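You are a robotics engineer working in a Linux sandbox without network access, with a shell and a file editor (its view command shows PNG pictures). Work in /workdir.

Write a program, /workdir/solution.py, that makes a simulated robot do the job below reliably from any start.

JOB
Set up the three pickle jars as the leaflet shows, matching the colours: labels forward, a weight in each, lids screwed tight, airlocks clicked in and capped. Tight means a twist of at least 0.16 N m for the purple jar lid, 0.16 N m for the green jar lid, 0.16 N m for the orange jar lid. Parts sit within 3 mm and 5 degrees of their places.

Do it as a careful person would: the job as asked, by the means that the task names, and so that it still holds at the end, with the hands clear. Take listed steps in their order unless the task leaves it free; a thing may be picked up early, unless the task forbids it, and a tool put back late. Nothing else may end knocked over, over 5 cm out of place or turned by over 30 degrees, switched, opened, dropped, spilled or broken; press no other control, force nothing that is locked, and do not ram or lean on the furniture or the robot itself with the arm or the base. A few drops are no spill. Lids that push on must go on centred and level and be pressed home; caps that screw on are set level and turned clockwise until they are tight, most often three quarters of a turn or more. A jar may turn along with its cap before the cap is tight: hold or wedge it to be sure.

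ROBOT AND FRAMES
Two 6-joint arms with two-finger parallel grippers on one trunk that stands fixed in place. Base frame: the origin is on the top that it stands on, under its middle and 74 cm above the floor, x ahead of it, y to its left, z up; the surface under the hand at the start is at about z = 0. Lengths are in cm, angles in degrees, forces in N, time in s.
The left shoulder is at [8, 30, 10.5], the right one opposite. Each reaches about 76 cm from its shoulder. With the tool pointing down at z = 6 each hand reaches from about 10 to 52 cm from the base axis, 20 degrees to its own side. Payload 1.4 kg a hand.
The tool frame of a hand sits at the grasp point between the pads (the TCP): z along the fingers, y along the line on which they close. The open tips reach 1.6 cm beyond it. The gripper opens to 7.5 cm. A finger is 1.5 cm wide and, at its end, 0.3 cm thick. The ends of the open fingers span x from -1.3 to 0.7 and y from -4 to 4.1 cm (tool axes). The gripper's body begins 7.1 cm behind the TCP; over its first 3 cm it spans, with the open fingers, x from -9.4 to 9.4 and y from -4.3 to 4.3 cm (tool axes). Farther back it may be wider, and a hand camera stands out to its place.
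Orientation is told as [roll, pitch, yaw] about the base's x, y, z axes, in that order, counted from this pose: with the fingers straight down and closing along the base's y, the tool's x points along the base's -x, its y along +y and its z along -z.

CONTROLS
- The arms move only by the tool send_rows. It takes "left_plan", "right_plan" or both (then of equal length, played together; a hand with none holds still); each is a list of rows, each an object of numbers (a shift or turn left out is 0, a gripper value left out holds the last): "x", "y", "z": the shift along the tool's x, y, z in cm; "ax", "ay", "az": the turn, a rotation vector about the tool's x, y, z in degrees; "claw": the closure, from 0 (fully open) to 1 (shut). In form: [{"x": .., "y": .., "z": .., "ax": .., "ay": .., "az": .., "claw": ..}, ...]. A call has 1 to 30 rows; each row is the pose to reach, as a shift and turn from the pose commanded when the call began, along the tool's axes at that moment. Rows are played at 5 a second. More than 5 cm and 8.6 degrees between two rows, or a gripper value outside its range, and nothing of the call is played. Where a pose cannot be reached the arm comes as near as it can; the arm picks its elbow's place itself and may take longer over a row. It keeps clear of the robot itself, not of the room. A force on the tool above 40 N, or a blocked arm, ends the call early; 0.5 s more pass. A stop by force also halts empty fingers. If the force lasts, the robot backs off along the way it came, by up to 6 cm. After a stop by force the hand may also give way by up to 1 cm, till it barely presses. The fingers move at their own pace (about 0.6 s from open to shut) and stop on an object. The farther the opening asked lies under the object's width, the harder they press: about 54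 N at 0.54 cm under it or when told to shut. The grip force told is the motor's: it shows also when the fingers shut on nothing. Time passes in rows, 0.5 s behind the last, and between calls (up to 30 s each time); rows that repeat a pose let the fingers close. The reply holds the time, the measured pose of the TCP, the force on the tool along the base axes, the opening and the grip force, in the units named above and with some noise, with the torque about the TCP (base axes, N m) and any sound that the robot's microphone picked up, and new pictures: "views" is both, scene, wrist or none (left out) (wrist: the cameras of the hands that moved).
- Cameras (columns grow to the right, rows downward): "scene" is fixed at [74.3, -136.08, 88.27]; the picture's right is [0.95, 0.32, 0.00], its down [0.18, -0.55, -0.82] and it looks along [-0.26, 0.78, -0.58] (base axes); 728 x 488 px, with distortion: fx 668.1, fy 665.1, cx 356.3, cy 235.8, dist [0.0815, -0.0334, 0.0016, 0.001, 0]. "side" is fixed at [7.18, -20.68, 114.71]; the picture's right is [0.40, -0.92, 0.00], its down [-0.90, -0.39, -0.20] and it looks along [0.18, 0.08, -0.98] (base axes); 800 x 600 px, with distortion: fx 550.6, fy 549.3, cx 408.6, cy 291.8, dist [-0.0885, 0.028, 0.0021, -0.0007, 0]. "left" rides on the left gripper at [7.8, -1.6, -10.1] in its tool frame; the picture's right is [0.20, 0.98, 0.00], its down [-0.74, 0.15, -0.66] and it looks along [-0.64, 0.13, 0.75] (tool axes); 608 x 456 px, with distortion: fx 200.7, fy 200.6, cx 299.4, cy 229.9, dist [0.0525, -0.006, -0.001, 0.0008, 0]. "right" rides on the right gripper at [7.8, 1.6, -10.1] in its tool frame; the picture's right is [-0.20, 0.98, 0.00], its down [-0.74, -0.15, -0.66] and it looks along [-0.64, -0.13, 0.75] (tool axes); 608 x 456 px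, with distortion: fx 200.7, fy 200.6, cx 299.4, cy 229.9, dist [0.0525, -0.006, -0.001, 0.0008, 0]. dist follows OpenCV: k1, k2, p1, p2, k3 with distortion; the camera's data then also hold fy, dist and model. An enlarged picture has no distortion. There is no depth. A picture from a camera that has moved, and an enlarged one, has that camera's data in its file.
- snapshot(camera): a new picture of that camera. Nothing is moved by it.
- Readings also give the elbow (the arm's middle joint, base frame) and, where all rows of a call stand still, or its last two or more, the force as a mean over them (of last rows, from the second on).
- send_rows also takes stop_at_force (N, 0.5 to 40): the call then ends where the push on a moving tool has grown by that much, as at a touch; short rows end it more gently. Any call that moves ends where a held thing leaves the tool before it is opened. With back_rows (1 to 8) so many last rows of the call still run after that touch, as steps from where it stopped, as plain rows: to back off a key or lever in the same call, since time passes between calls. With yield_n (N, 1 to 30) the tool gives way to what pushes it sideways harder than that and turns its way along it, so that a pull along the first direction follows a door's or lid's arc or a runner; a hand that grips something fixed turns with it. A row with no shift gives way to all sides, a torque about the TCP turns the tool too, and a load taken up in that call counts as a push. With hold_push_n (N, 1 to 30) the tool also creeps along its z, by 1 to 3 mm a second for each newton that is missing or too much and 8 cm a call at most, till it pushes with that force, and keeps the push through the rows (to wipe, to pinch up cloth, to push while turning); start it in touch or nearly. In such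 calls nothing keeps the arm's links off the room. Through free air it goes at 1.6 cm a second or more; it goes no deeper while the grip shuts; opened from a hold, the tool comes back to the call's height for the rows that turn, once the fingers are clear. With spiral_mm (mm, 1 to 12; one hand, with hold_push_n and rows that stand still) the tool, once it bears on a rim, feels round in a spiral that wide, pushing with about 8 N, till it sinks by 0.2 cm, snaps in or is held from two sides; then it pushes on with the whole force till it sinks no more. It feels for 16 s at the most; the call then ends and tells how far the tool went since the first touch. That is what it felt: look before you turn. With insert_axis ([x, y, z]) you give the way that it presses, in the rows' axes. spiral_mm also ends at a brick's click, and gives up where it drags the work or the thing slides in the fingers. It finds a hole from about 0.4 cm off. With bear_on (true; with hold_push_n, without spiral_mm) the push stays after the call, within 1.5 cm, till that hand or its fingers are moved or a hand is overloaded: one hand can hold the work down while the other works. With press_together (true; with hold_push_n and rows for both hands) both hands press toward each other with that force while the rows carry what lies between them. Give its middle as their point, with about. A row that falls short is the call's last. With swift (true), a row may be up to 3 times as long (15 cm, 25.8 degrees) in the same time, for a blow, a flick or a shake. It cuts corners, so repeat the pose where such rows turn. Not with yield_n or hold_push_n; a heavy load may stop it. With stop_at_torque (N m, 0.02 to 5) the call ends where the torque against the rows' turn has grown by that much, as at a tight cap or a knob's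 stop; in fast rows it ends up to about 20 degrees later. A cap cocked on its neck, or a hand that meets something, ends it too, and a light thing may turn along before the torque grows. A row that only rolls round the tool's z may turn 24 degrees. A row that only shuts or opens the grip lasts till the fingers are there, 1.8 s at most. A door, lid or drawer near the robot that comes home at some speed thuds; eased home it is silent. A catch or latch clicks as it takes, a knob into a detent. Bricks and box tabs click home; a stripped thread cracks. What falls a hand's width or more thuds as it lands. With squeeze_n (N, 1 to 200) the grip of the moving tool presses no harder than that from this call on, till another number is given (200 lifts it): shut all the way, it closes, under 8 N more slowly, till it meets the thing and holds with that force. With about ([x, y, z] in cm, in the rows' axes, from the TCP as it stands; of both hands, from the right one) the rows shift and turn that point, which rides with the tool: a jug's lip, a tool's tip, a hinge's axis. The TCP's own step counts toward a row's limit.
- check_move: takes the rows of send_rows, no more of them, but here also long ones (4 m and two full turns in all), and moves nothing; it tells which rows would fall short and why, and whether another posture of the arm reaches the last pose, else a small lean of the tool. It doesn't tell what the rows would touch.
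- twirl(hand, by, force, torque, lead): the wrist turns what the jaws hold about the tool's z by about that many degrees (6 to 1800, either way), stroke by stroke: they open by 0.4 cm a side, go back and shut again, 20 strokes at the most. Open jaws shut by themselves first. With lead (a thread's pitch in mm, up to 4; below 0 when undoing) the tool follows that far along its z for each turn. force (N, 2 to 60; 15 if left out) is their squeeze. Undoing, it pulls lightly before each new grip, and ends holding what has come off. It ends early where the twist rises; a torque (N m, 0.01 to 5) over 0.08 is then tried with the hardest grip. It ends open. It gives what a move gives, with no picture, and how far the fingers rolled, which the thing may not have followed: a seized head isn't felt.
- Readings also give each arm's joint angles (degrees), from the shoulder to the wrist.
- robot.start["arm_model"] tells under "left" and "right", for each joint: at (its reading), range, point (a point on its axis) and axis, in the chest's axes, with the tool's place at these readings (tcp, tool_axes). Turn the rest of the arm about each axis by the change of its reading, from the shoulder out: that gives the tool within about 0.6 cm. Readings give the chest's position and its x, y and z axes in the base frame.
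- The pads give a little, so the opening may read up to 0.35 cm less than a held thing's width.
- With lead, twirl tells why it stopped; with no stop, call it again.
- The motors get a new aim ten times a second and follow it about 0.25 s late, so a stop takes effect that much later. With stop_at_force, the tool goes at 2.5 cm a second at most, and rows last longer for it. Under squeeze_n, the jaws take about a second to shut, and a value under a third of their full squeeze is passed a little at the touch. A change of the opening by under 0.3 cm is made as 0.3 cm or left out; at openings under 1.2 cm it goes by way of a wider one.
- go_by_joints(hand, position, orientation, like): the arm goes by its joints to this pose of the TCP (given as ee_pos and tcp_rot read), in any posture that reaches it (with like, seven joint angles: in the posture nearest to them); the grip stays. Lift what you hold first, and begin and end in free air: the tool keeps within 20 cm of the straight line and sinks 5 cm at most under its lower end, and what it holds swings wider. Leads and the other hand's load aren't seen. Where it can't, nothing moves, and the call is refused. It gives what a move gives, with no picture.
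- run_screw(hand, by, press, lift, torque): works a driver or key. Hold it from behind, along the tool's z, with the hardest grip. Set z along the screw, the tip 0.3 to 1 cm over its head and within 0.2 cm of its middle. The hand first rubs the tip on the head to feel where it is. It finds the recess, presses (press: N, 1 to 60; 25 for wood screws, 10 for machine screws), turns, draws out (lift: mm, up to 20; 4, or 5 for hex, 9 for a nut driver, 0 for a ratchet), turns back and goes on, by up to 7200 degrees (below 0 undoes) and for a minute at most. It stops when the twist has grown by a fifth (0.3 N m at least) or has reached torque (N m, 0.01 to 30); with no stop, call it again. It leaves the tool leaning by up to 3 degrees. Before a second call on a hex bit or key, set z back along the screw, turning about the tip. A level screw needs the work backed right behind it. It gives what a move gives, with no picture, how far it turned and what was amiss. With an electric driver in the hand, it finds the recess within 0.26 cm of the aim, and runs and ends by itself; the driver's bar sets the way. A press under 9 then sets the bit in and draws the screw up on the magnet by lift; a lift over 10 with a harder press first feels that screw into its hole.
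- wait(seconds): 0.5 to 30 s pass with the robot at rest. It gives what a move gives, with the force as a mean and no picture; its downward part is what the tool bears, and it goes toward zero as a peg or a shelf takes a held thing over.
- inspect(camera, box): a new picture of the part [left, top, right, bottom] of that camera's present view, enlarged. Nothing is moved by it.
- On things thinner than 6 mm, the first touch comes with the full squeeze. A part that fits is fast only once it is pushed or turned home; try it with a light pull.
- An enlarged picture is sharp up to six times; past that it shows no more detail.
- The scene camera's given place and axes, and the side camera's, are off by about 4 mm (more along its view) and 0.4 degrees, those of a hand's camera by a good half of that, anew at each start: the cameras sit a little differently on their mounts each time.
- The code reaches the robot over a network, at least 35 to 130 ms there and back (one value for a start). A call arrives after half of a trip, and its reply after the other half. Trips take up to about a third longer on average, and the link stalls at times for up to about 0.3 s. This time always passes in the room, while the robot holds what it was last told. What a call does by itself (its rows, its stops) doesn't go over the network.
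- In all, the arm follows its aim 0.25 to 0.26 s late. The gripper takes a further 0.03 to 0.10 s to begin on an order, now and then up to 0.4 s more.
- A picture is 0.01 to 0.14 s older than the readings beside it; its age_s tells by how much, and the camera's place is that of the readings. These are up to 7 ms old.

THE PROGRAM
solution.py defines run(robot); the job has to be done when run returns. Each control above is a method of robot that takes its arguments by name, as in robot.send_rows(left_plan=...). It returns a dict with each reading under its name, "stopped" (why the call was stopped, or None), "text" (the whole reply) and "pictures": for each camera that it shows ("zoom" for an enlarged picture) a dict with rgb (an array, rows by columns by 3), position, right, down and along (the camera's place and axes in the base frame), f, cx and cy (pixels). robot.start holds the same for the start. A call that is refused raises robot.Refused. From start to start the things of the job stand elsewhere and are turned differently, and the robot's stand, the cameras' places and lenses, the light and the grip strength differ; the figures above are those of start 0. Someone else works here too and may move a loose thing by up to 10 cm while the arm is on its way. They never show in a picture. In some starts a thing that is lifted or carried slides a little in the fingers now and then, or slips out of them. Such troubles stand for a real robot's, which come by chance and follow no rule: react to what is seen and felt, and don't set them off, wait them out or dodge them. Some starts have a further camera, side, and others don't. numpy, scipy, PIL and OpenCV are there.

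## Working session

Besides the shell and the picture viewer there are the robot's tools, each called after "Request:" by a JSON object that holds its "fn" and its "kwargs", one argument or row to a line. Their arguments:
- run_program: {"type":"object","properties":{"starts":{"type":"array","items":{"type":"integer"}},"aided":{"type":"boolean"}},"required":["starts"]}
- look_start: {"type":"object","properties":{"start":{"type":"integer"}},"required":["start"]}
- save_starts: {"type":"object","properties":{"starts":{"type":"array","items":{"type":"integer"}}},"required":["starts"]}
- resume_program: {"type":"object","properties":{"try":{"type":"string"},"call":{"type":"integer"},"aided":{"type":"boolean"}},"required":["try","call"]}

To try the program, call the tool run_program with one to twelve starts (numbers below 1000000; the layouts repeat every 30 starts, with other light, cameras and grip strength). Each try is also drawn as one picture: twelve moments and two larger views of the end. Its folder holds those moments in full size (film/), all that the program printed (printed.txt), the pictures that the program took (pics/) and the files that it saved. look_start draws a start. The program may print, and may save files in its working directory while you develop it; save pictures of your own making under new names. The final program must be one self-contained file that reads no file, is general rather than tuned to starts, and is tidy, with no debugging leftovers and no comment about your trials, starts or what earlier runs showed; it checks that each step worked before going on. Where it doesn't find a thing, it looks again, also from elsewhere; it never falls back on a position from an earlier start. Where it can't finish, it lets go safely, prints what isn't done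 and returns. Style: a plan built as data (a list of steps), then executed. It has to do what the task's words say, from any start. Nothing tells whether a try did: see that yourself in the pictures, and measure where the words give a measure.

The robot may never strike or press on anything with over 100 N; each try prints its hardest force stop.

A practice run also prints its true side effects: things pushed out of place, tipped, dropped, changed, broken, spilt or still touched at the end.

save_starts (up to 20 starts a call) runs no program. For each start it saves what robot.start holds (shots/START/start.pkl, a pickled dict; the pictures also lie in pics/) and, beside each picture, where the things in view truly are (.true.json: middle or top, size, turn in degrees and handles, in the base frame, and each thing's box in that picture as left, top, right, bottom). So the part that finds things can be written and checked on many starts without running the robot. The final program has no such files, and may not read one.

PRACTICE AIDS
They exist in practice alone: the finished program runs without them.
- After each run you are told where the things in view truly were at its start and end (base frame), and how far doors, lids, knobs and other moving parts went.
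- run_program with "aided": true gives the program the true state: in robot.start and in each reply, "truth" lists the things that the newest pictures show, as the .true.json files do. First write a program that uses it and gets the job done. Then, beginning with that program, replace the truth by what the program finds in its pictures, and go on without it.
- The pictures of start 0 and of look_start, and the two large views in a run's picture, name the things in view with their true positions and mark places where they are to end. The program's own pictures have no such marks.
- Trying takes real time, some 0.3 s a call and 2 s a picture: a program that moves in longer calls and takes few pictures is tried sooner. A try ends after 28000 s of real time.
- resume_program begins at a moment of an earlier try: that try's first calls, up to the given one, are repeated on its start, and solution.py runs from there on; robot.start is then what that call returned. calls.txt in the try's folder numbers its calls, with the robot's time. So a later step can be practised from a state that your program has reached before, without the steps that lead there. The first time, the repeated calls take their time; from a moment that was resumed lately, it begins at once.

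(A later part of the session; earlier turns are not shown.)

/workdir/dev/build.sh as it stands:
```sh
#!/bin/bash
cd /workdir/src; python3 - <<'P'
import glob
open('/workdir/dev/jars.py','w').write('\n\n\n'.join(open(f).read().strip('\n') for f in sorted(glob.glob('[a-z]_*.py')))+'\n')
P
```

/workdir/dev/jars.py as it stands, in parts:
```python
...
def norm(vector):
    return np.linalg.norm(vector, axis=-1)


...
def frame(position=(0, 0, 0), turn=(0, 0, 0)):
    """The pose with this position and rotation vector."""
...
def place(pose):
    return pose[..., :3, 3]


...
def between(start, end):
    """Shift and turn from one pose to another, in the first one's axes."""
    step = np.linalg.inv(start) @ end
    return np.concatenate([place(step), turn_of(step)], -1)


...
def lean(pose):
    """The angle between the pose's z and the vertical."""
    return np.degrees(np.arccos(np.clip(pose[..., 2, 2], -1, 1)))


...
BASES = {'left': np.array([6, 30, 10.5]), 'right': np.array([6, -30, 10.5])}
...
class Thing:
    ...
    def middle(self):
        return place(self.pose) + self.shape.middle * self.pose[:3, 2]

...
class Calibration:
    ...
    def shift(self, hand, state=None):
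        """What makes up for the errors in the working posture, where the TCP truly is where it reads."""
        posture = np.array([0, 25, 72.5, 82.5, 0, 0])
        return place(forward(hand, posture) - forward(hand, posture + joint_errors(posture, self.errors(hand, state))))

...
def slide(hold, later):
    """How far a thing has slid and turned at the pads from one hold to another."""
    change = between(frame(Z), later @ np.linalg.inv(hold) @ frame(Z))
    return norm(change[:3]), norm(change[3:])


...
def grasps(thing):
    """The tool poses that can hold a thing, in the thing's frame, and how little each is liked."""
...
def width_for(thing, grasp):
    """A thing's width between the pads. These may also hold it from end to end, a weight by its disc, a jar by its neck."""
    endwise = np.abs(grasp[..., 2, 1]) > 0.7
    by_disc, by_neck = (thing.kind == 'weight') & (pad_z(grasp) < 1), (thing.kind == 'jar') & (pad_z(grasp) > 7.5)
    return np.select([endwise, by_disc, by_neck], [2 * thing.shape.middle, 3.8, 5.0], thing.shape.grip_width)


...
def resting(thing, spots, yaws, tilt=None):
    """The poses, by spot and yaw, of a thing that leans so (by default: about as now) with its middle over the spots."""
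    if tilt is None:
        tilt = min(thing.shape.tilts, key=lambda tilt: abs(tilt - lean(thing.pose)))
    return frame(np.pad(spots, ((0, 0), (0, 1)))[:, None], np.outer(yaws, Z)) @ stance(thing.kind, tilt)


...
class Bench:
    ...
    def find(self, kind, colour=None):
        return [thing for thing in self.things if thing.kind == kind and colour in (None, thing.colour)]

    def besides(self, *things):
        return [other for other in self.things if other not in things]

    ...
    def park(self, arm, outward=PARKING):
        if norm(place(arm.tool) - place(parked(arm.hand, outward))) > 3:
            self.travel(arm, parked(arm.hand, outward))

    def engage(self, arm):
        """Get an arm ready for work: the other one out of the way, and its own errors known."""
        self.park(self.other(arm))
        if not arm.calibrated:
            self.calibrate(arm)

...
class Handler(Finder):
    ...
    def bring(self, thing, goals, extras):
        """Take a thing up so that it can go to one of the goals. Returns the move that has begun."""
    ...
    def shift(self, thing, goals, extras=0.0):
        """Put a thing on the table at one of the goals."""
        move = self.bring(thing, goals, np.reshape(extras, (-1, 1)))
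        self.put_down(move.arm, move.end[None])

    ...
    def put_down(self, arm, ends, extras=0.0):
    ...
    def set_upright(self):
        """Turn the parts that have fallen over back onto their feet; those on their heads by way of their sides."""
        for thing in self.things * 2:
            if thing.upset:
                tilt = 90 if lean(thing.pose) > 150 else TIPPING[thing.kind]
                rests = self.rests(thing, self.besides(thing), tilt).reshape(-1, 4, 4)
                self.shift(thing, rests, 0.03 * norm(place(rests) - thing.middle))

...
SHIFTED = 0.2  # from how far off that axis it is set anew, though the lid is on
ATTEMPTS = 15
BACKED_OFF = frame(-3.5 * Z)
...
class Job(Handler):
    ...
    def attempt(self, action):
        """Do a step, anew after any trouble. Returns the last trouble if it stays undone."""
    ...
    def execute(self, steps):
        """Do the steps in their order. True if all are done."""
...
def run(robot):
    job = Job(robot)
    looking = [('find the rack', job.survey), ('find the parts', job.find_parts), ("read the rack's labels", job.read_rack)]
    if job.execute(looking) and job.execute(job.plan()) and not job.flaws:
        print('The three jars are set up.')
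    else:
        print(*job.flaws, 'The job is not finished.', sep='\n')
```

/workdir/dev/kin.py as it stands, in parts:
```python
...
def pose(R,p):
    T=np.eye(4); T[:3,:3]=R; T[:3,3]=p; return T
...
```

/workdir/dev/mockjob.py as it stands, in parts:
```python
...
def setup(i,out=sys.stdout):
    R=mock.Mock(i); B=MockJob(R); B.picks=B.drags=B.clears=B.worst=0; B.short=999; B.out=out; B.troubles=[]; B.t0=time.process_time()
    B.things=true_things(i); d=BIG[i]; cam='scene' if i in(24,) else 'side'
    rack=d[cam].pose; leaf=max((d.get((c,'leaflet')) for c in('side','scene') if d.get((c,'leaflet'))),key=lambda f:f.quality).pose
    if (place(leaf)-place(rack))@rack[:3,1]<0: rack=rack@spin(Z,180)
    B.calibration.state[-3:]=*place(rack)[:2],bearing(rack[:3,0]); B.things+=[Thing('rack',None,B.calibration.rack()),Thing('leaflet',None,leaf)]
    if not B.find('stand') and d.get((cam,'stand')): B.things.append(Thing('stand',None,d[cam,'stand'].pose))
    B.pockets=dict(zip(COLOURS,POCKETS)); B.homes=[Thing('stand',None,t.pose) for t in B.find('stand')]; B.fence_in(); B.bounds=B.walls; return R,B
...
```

Request:
{"fn": "run_program", "kwargs": {
  "starts": [122]
}}

```text
start 122: the program ran to its end; ended at 478 s after 336 calls; force stops 0; side effects: none; picture: runs/045_start122/film.png
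truly, at the start (base frame, cm): jar of cabbage middle [24.2, -30.7, 4.7], turned -175.0 degrees; pickle weight middle [33.3, -28.2, 1.2], turned 170.0 degrees; airlock cap middle [58.6, -25.3, 0.8], turned -101.0 degrees; jar of beans middle [20.8, -18.2, 4.7], turned -121.0 degrees; pickle weight middle [82.0, -29.7, 1.2], turned -137.0 degrees; airlock cap middle [71.9, -35.7, 0.8], turned -16.0 degrees; jar of carrots middle [33.7, -39.7, 4.7], turned -107.0 degrees; pickle weight middle [53.6, -53.4, 1.2], turned -84.0 degrees; airlock cap middle [43.9, -38.8, 0.8], turned 22.0 degrees; purple jar lid middle [5.8, -12.8, 1.2], turned -11.0 degrees; purple airlock middle [54.2, -38.1, 1.5], turned -30.0 degrees; green jar lid middle [13.5, 12.1, 1.2], turned -69.0 degrees; green airlock middle [59.3, -9.8, 1.5], turned -151.0 degrees; orange jar lid middle [41.2, -4.1, 1.2], turned -135.0 degrees; orange airlock middle [65.7, -49.4, 1.5], turned -100.0 degrees; airlock stand middle [65.8, -41.0, 0.9], turned -45.0 degrees
truly, at the end (base frame, cm): jar of cabbage middle [33.2, -16.4, 5.5], turned -45.0 degrees; pickle weight middle [33.3, -28.2, 1.2], turned 170.0 degrees; airlock cap middle [58.6, -25.3, 0.8], turned -101.0 degrees; jar of beans middle [40.2, -23.3, 5.5], turned -45.0 degrees; pickle weight middle [23.9, -0.1, 1.2], turned -87.0 degrees; airlock cap middle [71.9, -35.7, 0.8], turned -16.0 degrees; jar of carrots middle [47.3, -30.4, 5.5], turned -45.0 degrees; pickle weight middle [53.6, -53.4, 1.2], turned -84.0 degrees; airlock cap middle [43.9, -38.8, 0.8], turned 22.0 degrees; purple jar lid middle [5.8, -12.8, 1.2], turned -11.0 degrees; purple airlock middle [54.2, -38.1, 1.5], turned -30.0 degrees; green jar lid middle [13.5, 12.1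, 1.2], turned -69.0 degrees; green airlock middle [59.3, -9.8, 1.5], turned -151.0 degrees; orange jar lid middle [41.2, -4.1, 1.2], turned -135.0 degrees; orange airlock middle [11.6, -5.0, 1.5], turned -88.0 degrees; leaflet middle [69.3, -1.1, 13.3], turned -42.0 degrees
pick orange airlock right 12.3 [ 64.2 -49.8   1.5] pad z 3.4 -> [ 8.6 -4.   1.5]
    True 6.64 (np.float64(0.0997742213943864), np.float64(3.994234024385818))
pick weight right 1.6 [ 72.  -29.7   1. ] pad z 2.0 -> [24.  0.  0.]
    True 1.49 (np.float64(0.06172717294642811), np.float64(1.3875358832681584))
pick orange jar right 2.9 [ 34.  -39.6   4. ] pad z 4.8 -> [ 47.5 -30.4   3. ]
    True 5.58 (np.float64(0.049061877002533096), np.float64(0.7686886704371081))
pick green jar right 3.4 [ 21.3 -17.8   4. ] pad z 4.8 -> [ 40.5 -23.3   3. ]
    True 5.58 (np.float64(0.09818554577741355), np.float64(0.44006949353621205))
pick purple jar right 3.4 [ 24.2 -30.7   4. ] pad z 4.8 -> [ 33.5 -16.2   3. ]
    True 5.58 (np.float64(0.12045913613113828), np.float64(1.3353472284471632))
True
```

```bash
cd /workdir; cat /tmp/mockall.txt; cp dev/jars.py solution.py; cat >> solution.py <<'E'


class Logged(Job):
    def pick(self, thing, move):
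        print('pick', thing, move.arm.hand, round(move.cost, 1), thing.middle.round(1), 'pads', place(move.grasp @ frame(Z)).round(1), 'w', width_for(thing, move.grasp),
              '->', place(move.end).round(1), 'tilts', (180 - lean(move.tools)).round(0))
        done = super().pick(thing, move)
        print('   ', done, move.arm.opening, np.round(slide(move.arm.first_hold, move.arm.hold), 2) if done else '')
        return done

    def touch_down(self, arm, end):
        thing = arm.held
        super().touch_down(arm, end)
        print('    down', thing, between(end, thing.pose).round(1))

    def test_jar(self):
        jar, = self.find('jar', 'purple')
        self.shift(jar, resting(jar, np.array([[16, -27.3]]), np.arange(0, 360, 90.) + 20).reshape(-1, 4, 4))

    def test_stand(self):
        stand, = self.find('stand')
        holds, _ = grasps(stand)
        rests = self.rests(stand, self.besides(stand)).reshape(-1, 4, 4)
        rests = rests[rests[:, :3, 0] @ stand.pose[:3, 0] > 0.2]
        move = self.bring(stand, rests, 30.0 * (np.abs(place(holds @ frame(Z))[:, 0]) < 5) + 0.03 * norm(place(rests) - stand.middle)[:, None])
        self.put_down(move.arm, move.end[None])

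    def test_cap(self):
        cap = min(self.find('cap'), key=lambda c: norm(c.middle - BASES['right']))
        self.cap = cap
        rests = self.rests(cap, self.besides(cap), 48).reshape(-1, 4, 4)
        rests = self.rests(cap, self.besides(cap), 90).reshape(-1, 4, 4)
        self.shift(cap, rests, 0.03 * norm(place(rests) - cap.middle))
        print('cap lean', lean(cap.pose))
        holds, _ = grasps(cap)
        rests = self.rests(cap, self.besides(cap), 90).reshape(-1, 4, 4)
        move = self.bring(cap, rests, 30.0 * (width_for(cap, holds) > 2) + 0.03 * norm(place(rests) - cap.middle)[:, None])
        self.put_down(move.arm, move.end[None])
        self.set_upright()


def run(robot):
    job = Logged(robot)
    looking = [('find the rack', job.survey), ('find the parts', job.find_parts), ("read the rack's labels", job.read_rack)]
    job.execute(looking)
    globals()['ATTEMPTS'] = 2
    for action in (job.test_stand, job.put_stand_back, job.test_jar, functools.partial(job.put_in, 'jar', 'purple'), job.test_cap):
        print('==', job.attempt(action))
E
```

```text
1 ok missing 0 calls 457 rows 3382 cpu 61 picks 24 drags 2 clears 1 worst 9.7 stroke 125 left True []
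0 ok missing 0 calls 460 rows 3429 cpu 74 picks 23 drags 6 clears 1 worst 15.9 stroke 125 left False []
2 ok missing 0 calls 436 rows 3200 cpu 66 picks 22 drags 4 clears 1 worst 12.8 stroke 125 left False []
3 ok missing 0 calls 443 rows 3235 cpu 101 picks 24 drags 2 clears 0 worst 12.4 stroke 125 left False []
4 ok missing 0 calls 446 rows 3391 cpu 55 picks 22 drags 3 clears 0 worst 12.3 stroke 125 left True []
5 ok missing 0 calls 454 rows 3319 cpu 68 picks 24 drags 2 clears 0 worst 13.4 stroke 125 left True []
7 ok missing 0 calls 369 rows 2739 cpu 28 picks 18 drags 0 clears 0 worst 7.2 stroke 125 left False []
6 ok missing 0 calls 468 rows 3584 cpu 99 picks 25 drags 3 clears 1 worst 12.1 stroke 125 left False []
8 ok missing 0 calls 412 rows 3142 cpu 44 picks 21 drags 0 clears 0 worst 13.7 stroke 125 left True []
9 ok missing 0 calls 476 rows 3560 cpu 54 picks 25 drags 5 clears 1 worst 14.2 stroke 125 left False []
11 ok missing 0 calls 472 rows 3883 cpu 28 picks 23 drags 2 clears 0 worst 22.7 stroke 105 left True []
10 ok missing 0 calls 400 rows 2929 cpu 60 picks 21 drags 0 clears 0 worst 9.4 stroke 125 left False []
12 ok missing 0 calls 435 rows 3172 cpu 37 picks 23 drags 2 clears 1 worst 7.5 stroke 125 left False []
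13 ok missing 0 calls 458 rows 3794 cpu 57 picks 23 drags 1 clears 0 worst 9.4 stroke 125 left True []
14 ok missing 0 calls 406 rows 3158 cpu 64 picks 20 drags 0 clears 0 worst 14.6 stroke 125 left True []
15 ok missing 0 calls 464 rows 3411 cpu 62 picks 24 drags 4 clears 1 worst 9.0 stroke 125 left True []
16 ok missing 0 calls 425 rows 3146 cpu 48 picks 22 drags 3 clears 0 worst 12.0 stroke 125 left False []
17 ok missing 0 calls 420 rows 3083 cpu 47 picks 21 drags 2 clears 0 worst 14.4 stroke 125 left True []
18 ok missing 0 calls 408 rows 2999 cpu 41 picks 22 drags 0 clears 0 worst 13.6 stroke 125 left False []
19 ok missing 0 calls 415 rows 3076 cpu 56 picks 22 drags 0 clears 0 worst 14.2 stroke 125 left False []
20 ok missing 0 calls 462 rows 3445 cpu 69 picks 24 drags 3 clears 1 worst 11.1 stroke 125 left True []
```

Request:
{"fn": "run_program", "kwargs": {
  "starts": [122,137]
}}

```text
start 122: the program ran to its end; ended at 433 s after 275 calls; force stops 0; side effects: none; picture: runs/046_start122/film.png
truly, at the start (base frame, cm): jar of cabbage middle [24.2, -30.7, 4.7], turned -175.0 degrees; pickle weight middle [33.3, -28.2, 1.2], turned 170.0 degrees; airlock cap middle [58.6, -25.3, 0.8], turned -101.0 degrees; jar of beans middle [20.8, -18.2, 4.7], turned -121.0 degrees; pickle weight middle [82.0, -29.7, 1.2], turned -137.0 degrees; airlock cap middle [71.9, -35.7, 0.8], turned -16.0 degrees; jar of carrots middle [33.7, -39.7, 4.7], turned -107.0 degrees; pickle weight middle [53.6, -53.4, 1.2], turned -84.0 degrees; airlock cap middle [43.9, -38.8, 0.8], turned 22.0 degrees; purple jar lid middle [5.8, -12.8, 1.2], turned -11.0 degrees; purple airlock middle [54.2, -38.1, 1.5], turned -30.0 degrees; green jar lid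 middle [13.5, 12.1, 1.2], turned -69.0 degrees; green airlock middle [59.3, -9.8, 1.5], turned -151.0 degrees; orange jar lid middle [41.2, -4.1, 1.2], turned -135.0 degrees; orange airlock middle [65.7, -49.4, 1.5], turned -100.0 degrees; airlock stand middle [65.8, -41.0, 0.9], turned -45.0 degrees
truly, at the end (base frame, cm): jar of cabbage middle [33.2, -16.2, 5.5], turned -46.0 degrees; pickle weight middle [33.3, -28.2, 1.2], turned 170.0 degrees; airlock cap middle [58.6, -25.3, 0.8], turned -101.0 degrees; jar of beans middle [20.8, -18.2, 4.7], turned -121.0 degrees; pickle weight middle [82.0, -29.7, 1.2], turned -137.0 degrees; airlock cap middle [71.9, -35.7, 0.8], turned -16.0 degrees; jar of carrots middle [33.7, -39.7, 4.7], turned -107.0 degrees; pickle weight middle [53.6, -53.4, 1.2], turned -84.0 degrees; airlock cap middle [43.9, -38.8, 0.8], turned 22.0 degrees; purple jar lid middle [5.8, -12.8, 1.2], turned -11.0 degrees; purple airlock middle [54.2, -38.1, 1.5], turned -30.0 degrees; green jar lid middle [13.5, 12.1, 1.2], turned -69.0 degrees; green airlock middle [59.3, -9.8, 1.5], turned -151.0 degrees; orange jar lid middle [41.2, -4.1, 1.2], turned -135.0 degrees; orange airlock middle [65.7, -49.4, 1.5], turned -100.0 degrees; airlock stand middle [65.6, -40.8, 0.9], turned -45.0 degrees
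pick stand right 24.6 [ 65.8 -41.2   0.9] pads [0.  0.  1.4] w 4.4 -> [24.  0.  0.] tilts [40. 40.]
    False 6.2 
pick stand right 21.7 [ 66.6 -42.1   0.9] pads [6.  0.  1.4] w 4.4 -> [32.  4.  0.] tilts [30. 30.]
    True 4.34 [0. 0.]
    down stand [-0.  -0.3  0.  -0.  -0.  -0.2]
== None
pick stand right 4.7 [31.9  4.2  0.9] pads [0.  0.  1.4] w 4.4 -> [ 65.8 -41.2   0. ] tilts [40. 40.]
    True 4.37 [0. 0.]
    down stand [-0.8 -0.1  0.   0.   0.1 -0.7]
== None
pick purple jar right 30.1 [ 24.4 -30.7   4. ] pads [0.  0.  8.5] w 5.0 -> [ 16.  -27.3   0. ] tilts [5. 5.]
    True 4.92 [0. 0.]
    down purple jar [-0.5  0.1  0.   0.  -0.1  2.7]
== None
pick purple jar right 34.7 [ 16.5 -27.3   4. ] pads [0.  0.  8.5] w 5.0 -> [16. -8.  0.] tilts [5. 5.]
    True 4.92 [0. 0.]
    down purple jar [ 0.2  0.7  0.  -0.1  0.  -2.4]
pick purple jar right 2.8 [16.5 -7.5  4. ] pads [0.  0.  4.8] w 5.6 -> [ 33.5 -16.1   3. ] tilts [20. 20.]
    True 5.58 [0.07 0.37]
== None
Trying anew, because the cap is out of reach.
== the cap is out of reach

start 137: the program ran to its end; ended at 520 s after 303 calls; force stops 0; side effects: none; picture: runs/046_start137/film.png
truly, at the start (base frame, cm): jar of cabbage middle [19.5, -4.7, 4.7], turned 5.0 degrees; pickle weight middle [69.8, -51.3, 1.2], turned 20.0 degrees; airlock cap middle [50.0, -5.6, 0.8], turned -134.0 degrees; jar of beans middle [34.3, 25.0, 4.7], turned 143.0 degrees; pickle weight middle [38.9, -28.9, 1.2], turned 37.0 degrees; airlock cap middle [45.1, -38.4, 0.8], turned 88.0 degrees; jar of carrots middle [18.1, -22.5, 4.7], turned -162.0 degrees; pickle weight middle [43.0, -52.5, 1.2], turned 27.0 degrees; airlock cap middle [56.2, -53.0, 0.8], turned 19.0 degrees; purple jar lid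 middle [42.1, 0.1, 1.2], turned 78.0 degrees; purple airlock middle [55.7, -10.7, 1.5], turned 147.0 degrees; green jar lid middle [22.6, 20.2, 1.2], turned 143.0 degrees; green airlock middle [68.7, -21.9, 1.5], turned 112.0 degrees; orange jar lid middle [23.3, 6.6, 1.2], turned -154.0 degrees; orange airlock middle [71.5, -31.4, 1.5], turned 144.0 degrees; airlock stand middle [65.8, -33.9, 0.9], turned -45.0 degrees
truly, at the end (base frame, cm): jar of cabbage middle [33.2, -9.3, 5.5], turned -45.0 degrees; pickle weight middle [69.8, -51.3, 1.2], turned 20.0 degrees; airlock cap middle [50.0, -5.6, 0.8], turned -134.0 degrees; jar of beans middle [34.3, 25.0, 4.7], turned 143.0 degrees; pickle weight middle [38.9, -28.9, 1.2], turned 37.0 degrees; airlock cap middle [45.1, -38.4, 0.8], turned 88.0 degrees; jar of carrots middle [8.8, -12.2, 4.7], turned 150.0 degrees; pickle weight middle [43.0, -52.5, 1.2], turned 27.0 degrees; airlock cap middle [56.2, -53.0, 0.8], turned 19.0 degrees; purple jar lid middle [42.1, 0.1, 1.2], turned 78.0 degrees; purple airlock middle [55.7, -10.7, 1.5], turned 147.0 degrees; green jar lid middle [22.6, 20.2, 1.2], turned 143.0 degrees; green airlock middle [68.7, -21.9, 1.5], turned 112.0 degrees; orange jar lid middle [23.3, 6.6, 1.2], turned -154.0 degrees; orange airlock middle [71.5, -31.4, 1.5], turned 144.0 degrees; leaflet middle [59.8, 6.9, 13.3], turned -48.0 degrees
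pick stand right 20.8 [ 66.2 -33.5   0.9] pads [6.  0.  1.4] w 4.4 -> [ 36. -40.   0.] tilts [35. 35.]
    True 4.39 [0. 0.]
    down stand [-0.  -0.1  0.   0.   0.   0.1]
== None
pick stand right 17.2 [ 36.1 -40.    0.9] pads [3.  0.  1.4] w 4.4 -> [ 66.2 -33.5  -0. ] tilts [40. 40.]
Trying anew, because the stand has slipped out of the fingers.
pick stand right 17.0 [ 35.9 -40.1   1. ] pads [3.  0.  1.4] w 4.4 -> [ 66.2 -33.5  -0. ] tilts [40. 40.]
    True 4.35 [0. 0.]
    down stand [-0.2  0.1  0.  -0.   0.1 -0.3]
== None
pick orange jar right 2.8 [ 18.2 -22.8   4. ] pads [0.  0.  4.8] w 5.6 -> [  8. -12.   0.] tilts [10. 10.]
    True 5.58 [0. 0.]
    down orange jar [-0.7 -0.2  0.  -0.  -0.  -0.1]
pick purple jar right 30.1 [19.4 -4.6  4. ] pads [0.  0.  8.5] w 5.0 -> [ 16.  -27.3   0. ] tilts [0. 0.]
    True 4.96 [0. 0.]
    down purple jar [-0.3  0.7  0.  -0.1 -0.  -2.1]
== None
pick purple jar right 34.6 [ 16.5 -26.7   4. ] pads [0.  0.  8.5] w 5.0 -> [ 28. -32.   0.] tilts [0. 0.]
    True 4.96 [0. 0.]
    down purple jar [-0.2  0.3  0.  -0.1 -0.1 -0.1]
pick purple jar right 2.7 [ 28.4 -31.8   4. ] pads [0.  0.  4.8] w 5.6 -> [33.2 -9.3  3. ] tilts [20. 20.]
    True 5.58 [0.11 0.84]
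== None
Trying anew, because the cap is out of reach.
== the cap is out of reach
```

```bash
cd /workdir/dev; tail -9 /tmp/mockall.txt; cat > t142.py <<'E'
from mockjob import *
import io
def one(a):
    pos,yaw=a
    out=io.StringIO()
    R,B=setup(22,out)
    B.engage(B.arms['right']); B.park(B.arms['right'])
    cap=min(B.find('cap'),key=lambda c:norm(c.middle[:2]-pos))
    B.things=[t for t in B.things if t is cap or t.kind not in ('jar','weight','lid','airlock')]
    B.missing=lambda: []
    cap.pose=resting(cap,np.array([pos]),[yaw],90)[0,0]
    t=time.process_time()
    with contextlib.redirect_stdout(out):
        try: B.set_upright(); r='ok lean %.0f'%lean(cap.pose)
        except Trouble as e: r=str(e)
    print(pos,yaw,r,'%.0f s'%(time.process_time()-t),'\n'+out.getvalue(),flush=True)
from multiprocessing import Pool
with Pool(2) as p: p.map(one,[([65.8,-50.6],y) for y in range(10,360,30)],1)
E
OMP_NUM_THREADS=1 python t142.py
```

```text
21 ok missing 0 calls 416 rows 3098 cpu 67 picks 22 drags 1 clears 0 worst 9.0 stroke 125 left False []
22 ok missing 0 calls 429 rows 3132 cpu 53 picks 23 drags 0 clears 0 worst 13.6 stroke 125 left True []
23 ok missing 0 calls 418 rows 3070 cpu 57 picks 22 drags 2 clears 0 worst 11.6 stroke 125 left False []
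24 ok missing 0 calls 402 rows 2844 cpu 51 picks 21 drags 1 clears 0 worst 14.0 stroke 125 left False []
26 ok missing 0 calls 385 rows 2927 cpu 49 picks 19 drags 0 clears 0 worst 9.1 stroke 125 left True []
25 ok missing 0 calls 441 rows 3253 cpu 58 picks 23 drags 3 clears 0 worst 11.7 stroke 125 left False []
28 ok missing 0 calls 469 rows 3547 cpu 50 picks 24 drags 4 clears 1 worst 9.3 stroke 125 left True []
27 ok missing 0 calls 412 rows 3140 cpu 69 picks 22 drags 0 clears 0 worst 9.5 stroke 125 left False []
29 ok missing 0 calls 398 rows 2893 cpu 40 picks 21 drags 0 clears 0 worst 9.1 stroke 125 left False []
[65.8, -50.6] 10 ok lean 0 6 s 
   pick cap right cost 1.6 final [ 65.8  -50.6    1.88] -> [ 52.   -43.79   0.49] tilts [47.29 28.  ]

[65.8, -50.6] 40 ok lean 0 23 s 
   pick cap right cost 15.9 via [ 65.8  -50.6    1.88] -> [ 32.   -31.2    1.88] tilts [48. 30.]
   pick cap right cost 0.8 final [ 32.   -32.     1.88] -> [ 63.82 -47.9    0.49] tilts [31. 44.]

[65.8, -50.6] 70 ok lean 0 23 s 
   pick cap right cost 15.4 via [ 65.8  -50.6    1.88] -> [ 32.   -31.2    1.88] tilts [48. 30.]
   pick cap right cost 0.8 final [ 32.   -32.     1.88] -> [ 63.82 -47.9    0.49] tilts [31. 44.]

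[65.8, -50.6] 100 ok lean 0 23 s 
   pick cap right cost 15.8 via [ 65.8  -50.6    1.88] -> [ 32.   -31.2    1.88] tilts [48. 30.]
   pick cap right cost 0.8 final [ 32.   -32.     1.88] -> [ 63.82 -47.9    0.49] tilts [31. 44.]

[65.8, -50.6] 130 ok lean 0 23 s 
   pick cap right cost 4.9 via [ 65.8  -50.6    1.88] -> [ 23.31 -19.6    1.88] tilts [45.31 45.  ]
   pick cap right cost 0.8 final [ 24.   -20.     1.88] -> [ 63.82 -47.9    0.49] tilts [31. 44.]

[65.8, -50.6] 160 ok lean 0 23 s 
   pick cap right cost 4.6 via [ 65.8  -50.6    1.88] -> [ 23.31 -19.6    1.88] tilts [45. 45.]
   pick cap right cost 0.8 final [ 24.   -20.     1.88] -> [ 63.82 -47.9    0.49] tilts [31. 44.]

[65.8, -50.6] 190 ok lean 0 23 s 
   pick cap right cost 4.8 via [ 65.8  -50.6    1.88] -> [ 23.31 -19.6    1.88] tilts [45.31 45.  ]
   pick cap right cost 0.8 final [ 24.   -20.     1.88] -> [ 63.82 -47.9    0.49] tilts [31. 44.]

[65.8, -50.6] 220 ok lean 0 23 s 
   pick cap right cost 15.9 via [ 65.8  -50.6    1.88] -> [ 31.6  -40.69   1.88] tilts [48. 30.]
   pick cap right cost 0.8 final [ 32.   -40.     1.88] -> [ 63.82 -47.9    0.49] tilts [31. 44.]

[65.8, -50.6] 250 ok lean 0 23 s 
   pick cap right cost 15.4 via [ 65.8  -50.6    1.88] -> [ 31.6  -40.69   1.88] tilts [48. 30.]
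   pick cap right cost 0.8 final [ 32.   -40.     1.88] -> [ 63.82 -47.9    0.49] tilts [31. 44.]

[65.8, -50.6] 310 ok lean 0 5 s 
   pick cap right cost 1.6 final [ 65.8  -50.6    1.88] -> [ 52.   -43.79   0.49] tilts [47.29 28.  ]

[65.8, -50.6] 340 ok lean 0 5 s 
   pick cap right cost 1.3 final [ 65.8  -50.6    1.88] -> [ 52.   -43.79   0.49] tilts [47. 28.]

[65.8, -50.6] 280 ok lean 0 22 s 
   pick cap right cost 15.8 via [ 65.8  -50.6    1.88] -> [ 31.6  -40.69   1.88] tilts [48. 30.]
   pick cap right cost 0.8 final [ 32.   -40.     1.88] -> [ 63.82 -47.9    0.49] tilts [31. 44.]
```

```bash
cd /workdir; bash dev/build.sh; cp dev/jars.py solution.py; rm -rf src_047; cp -r src src_047; python -c "import solution"; awk 'length>140' solution.py | head
```

```text
(no output)
```

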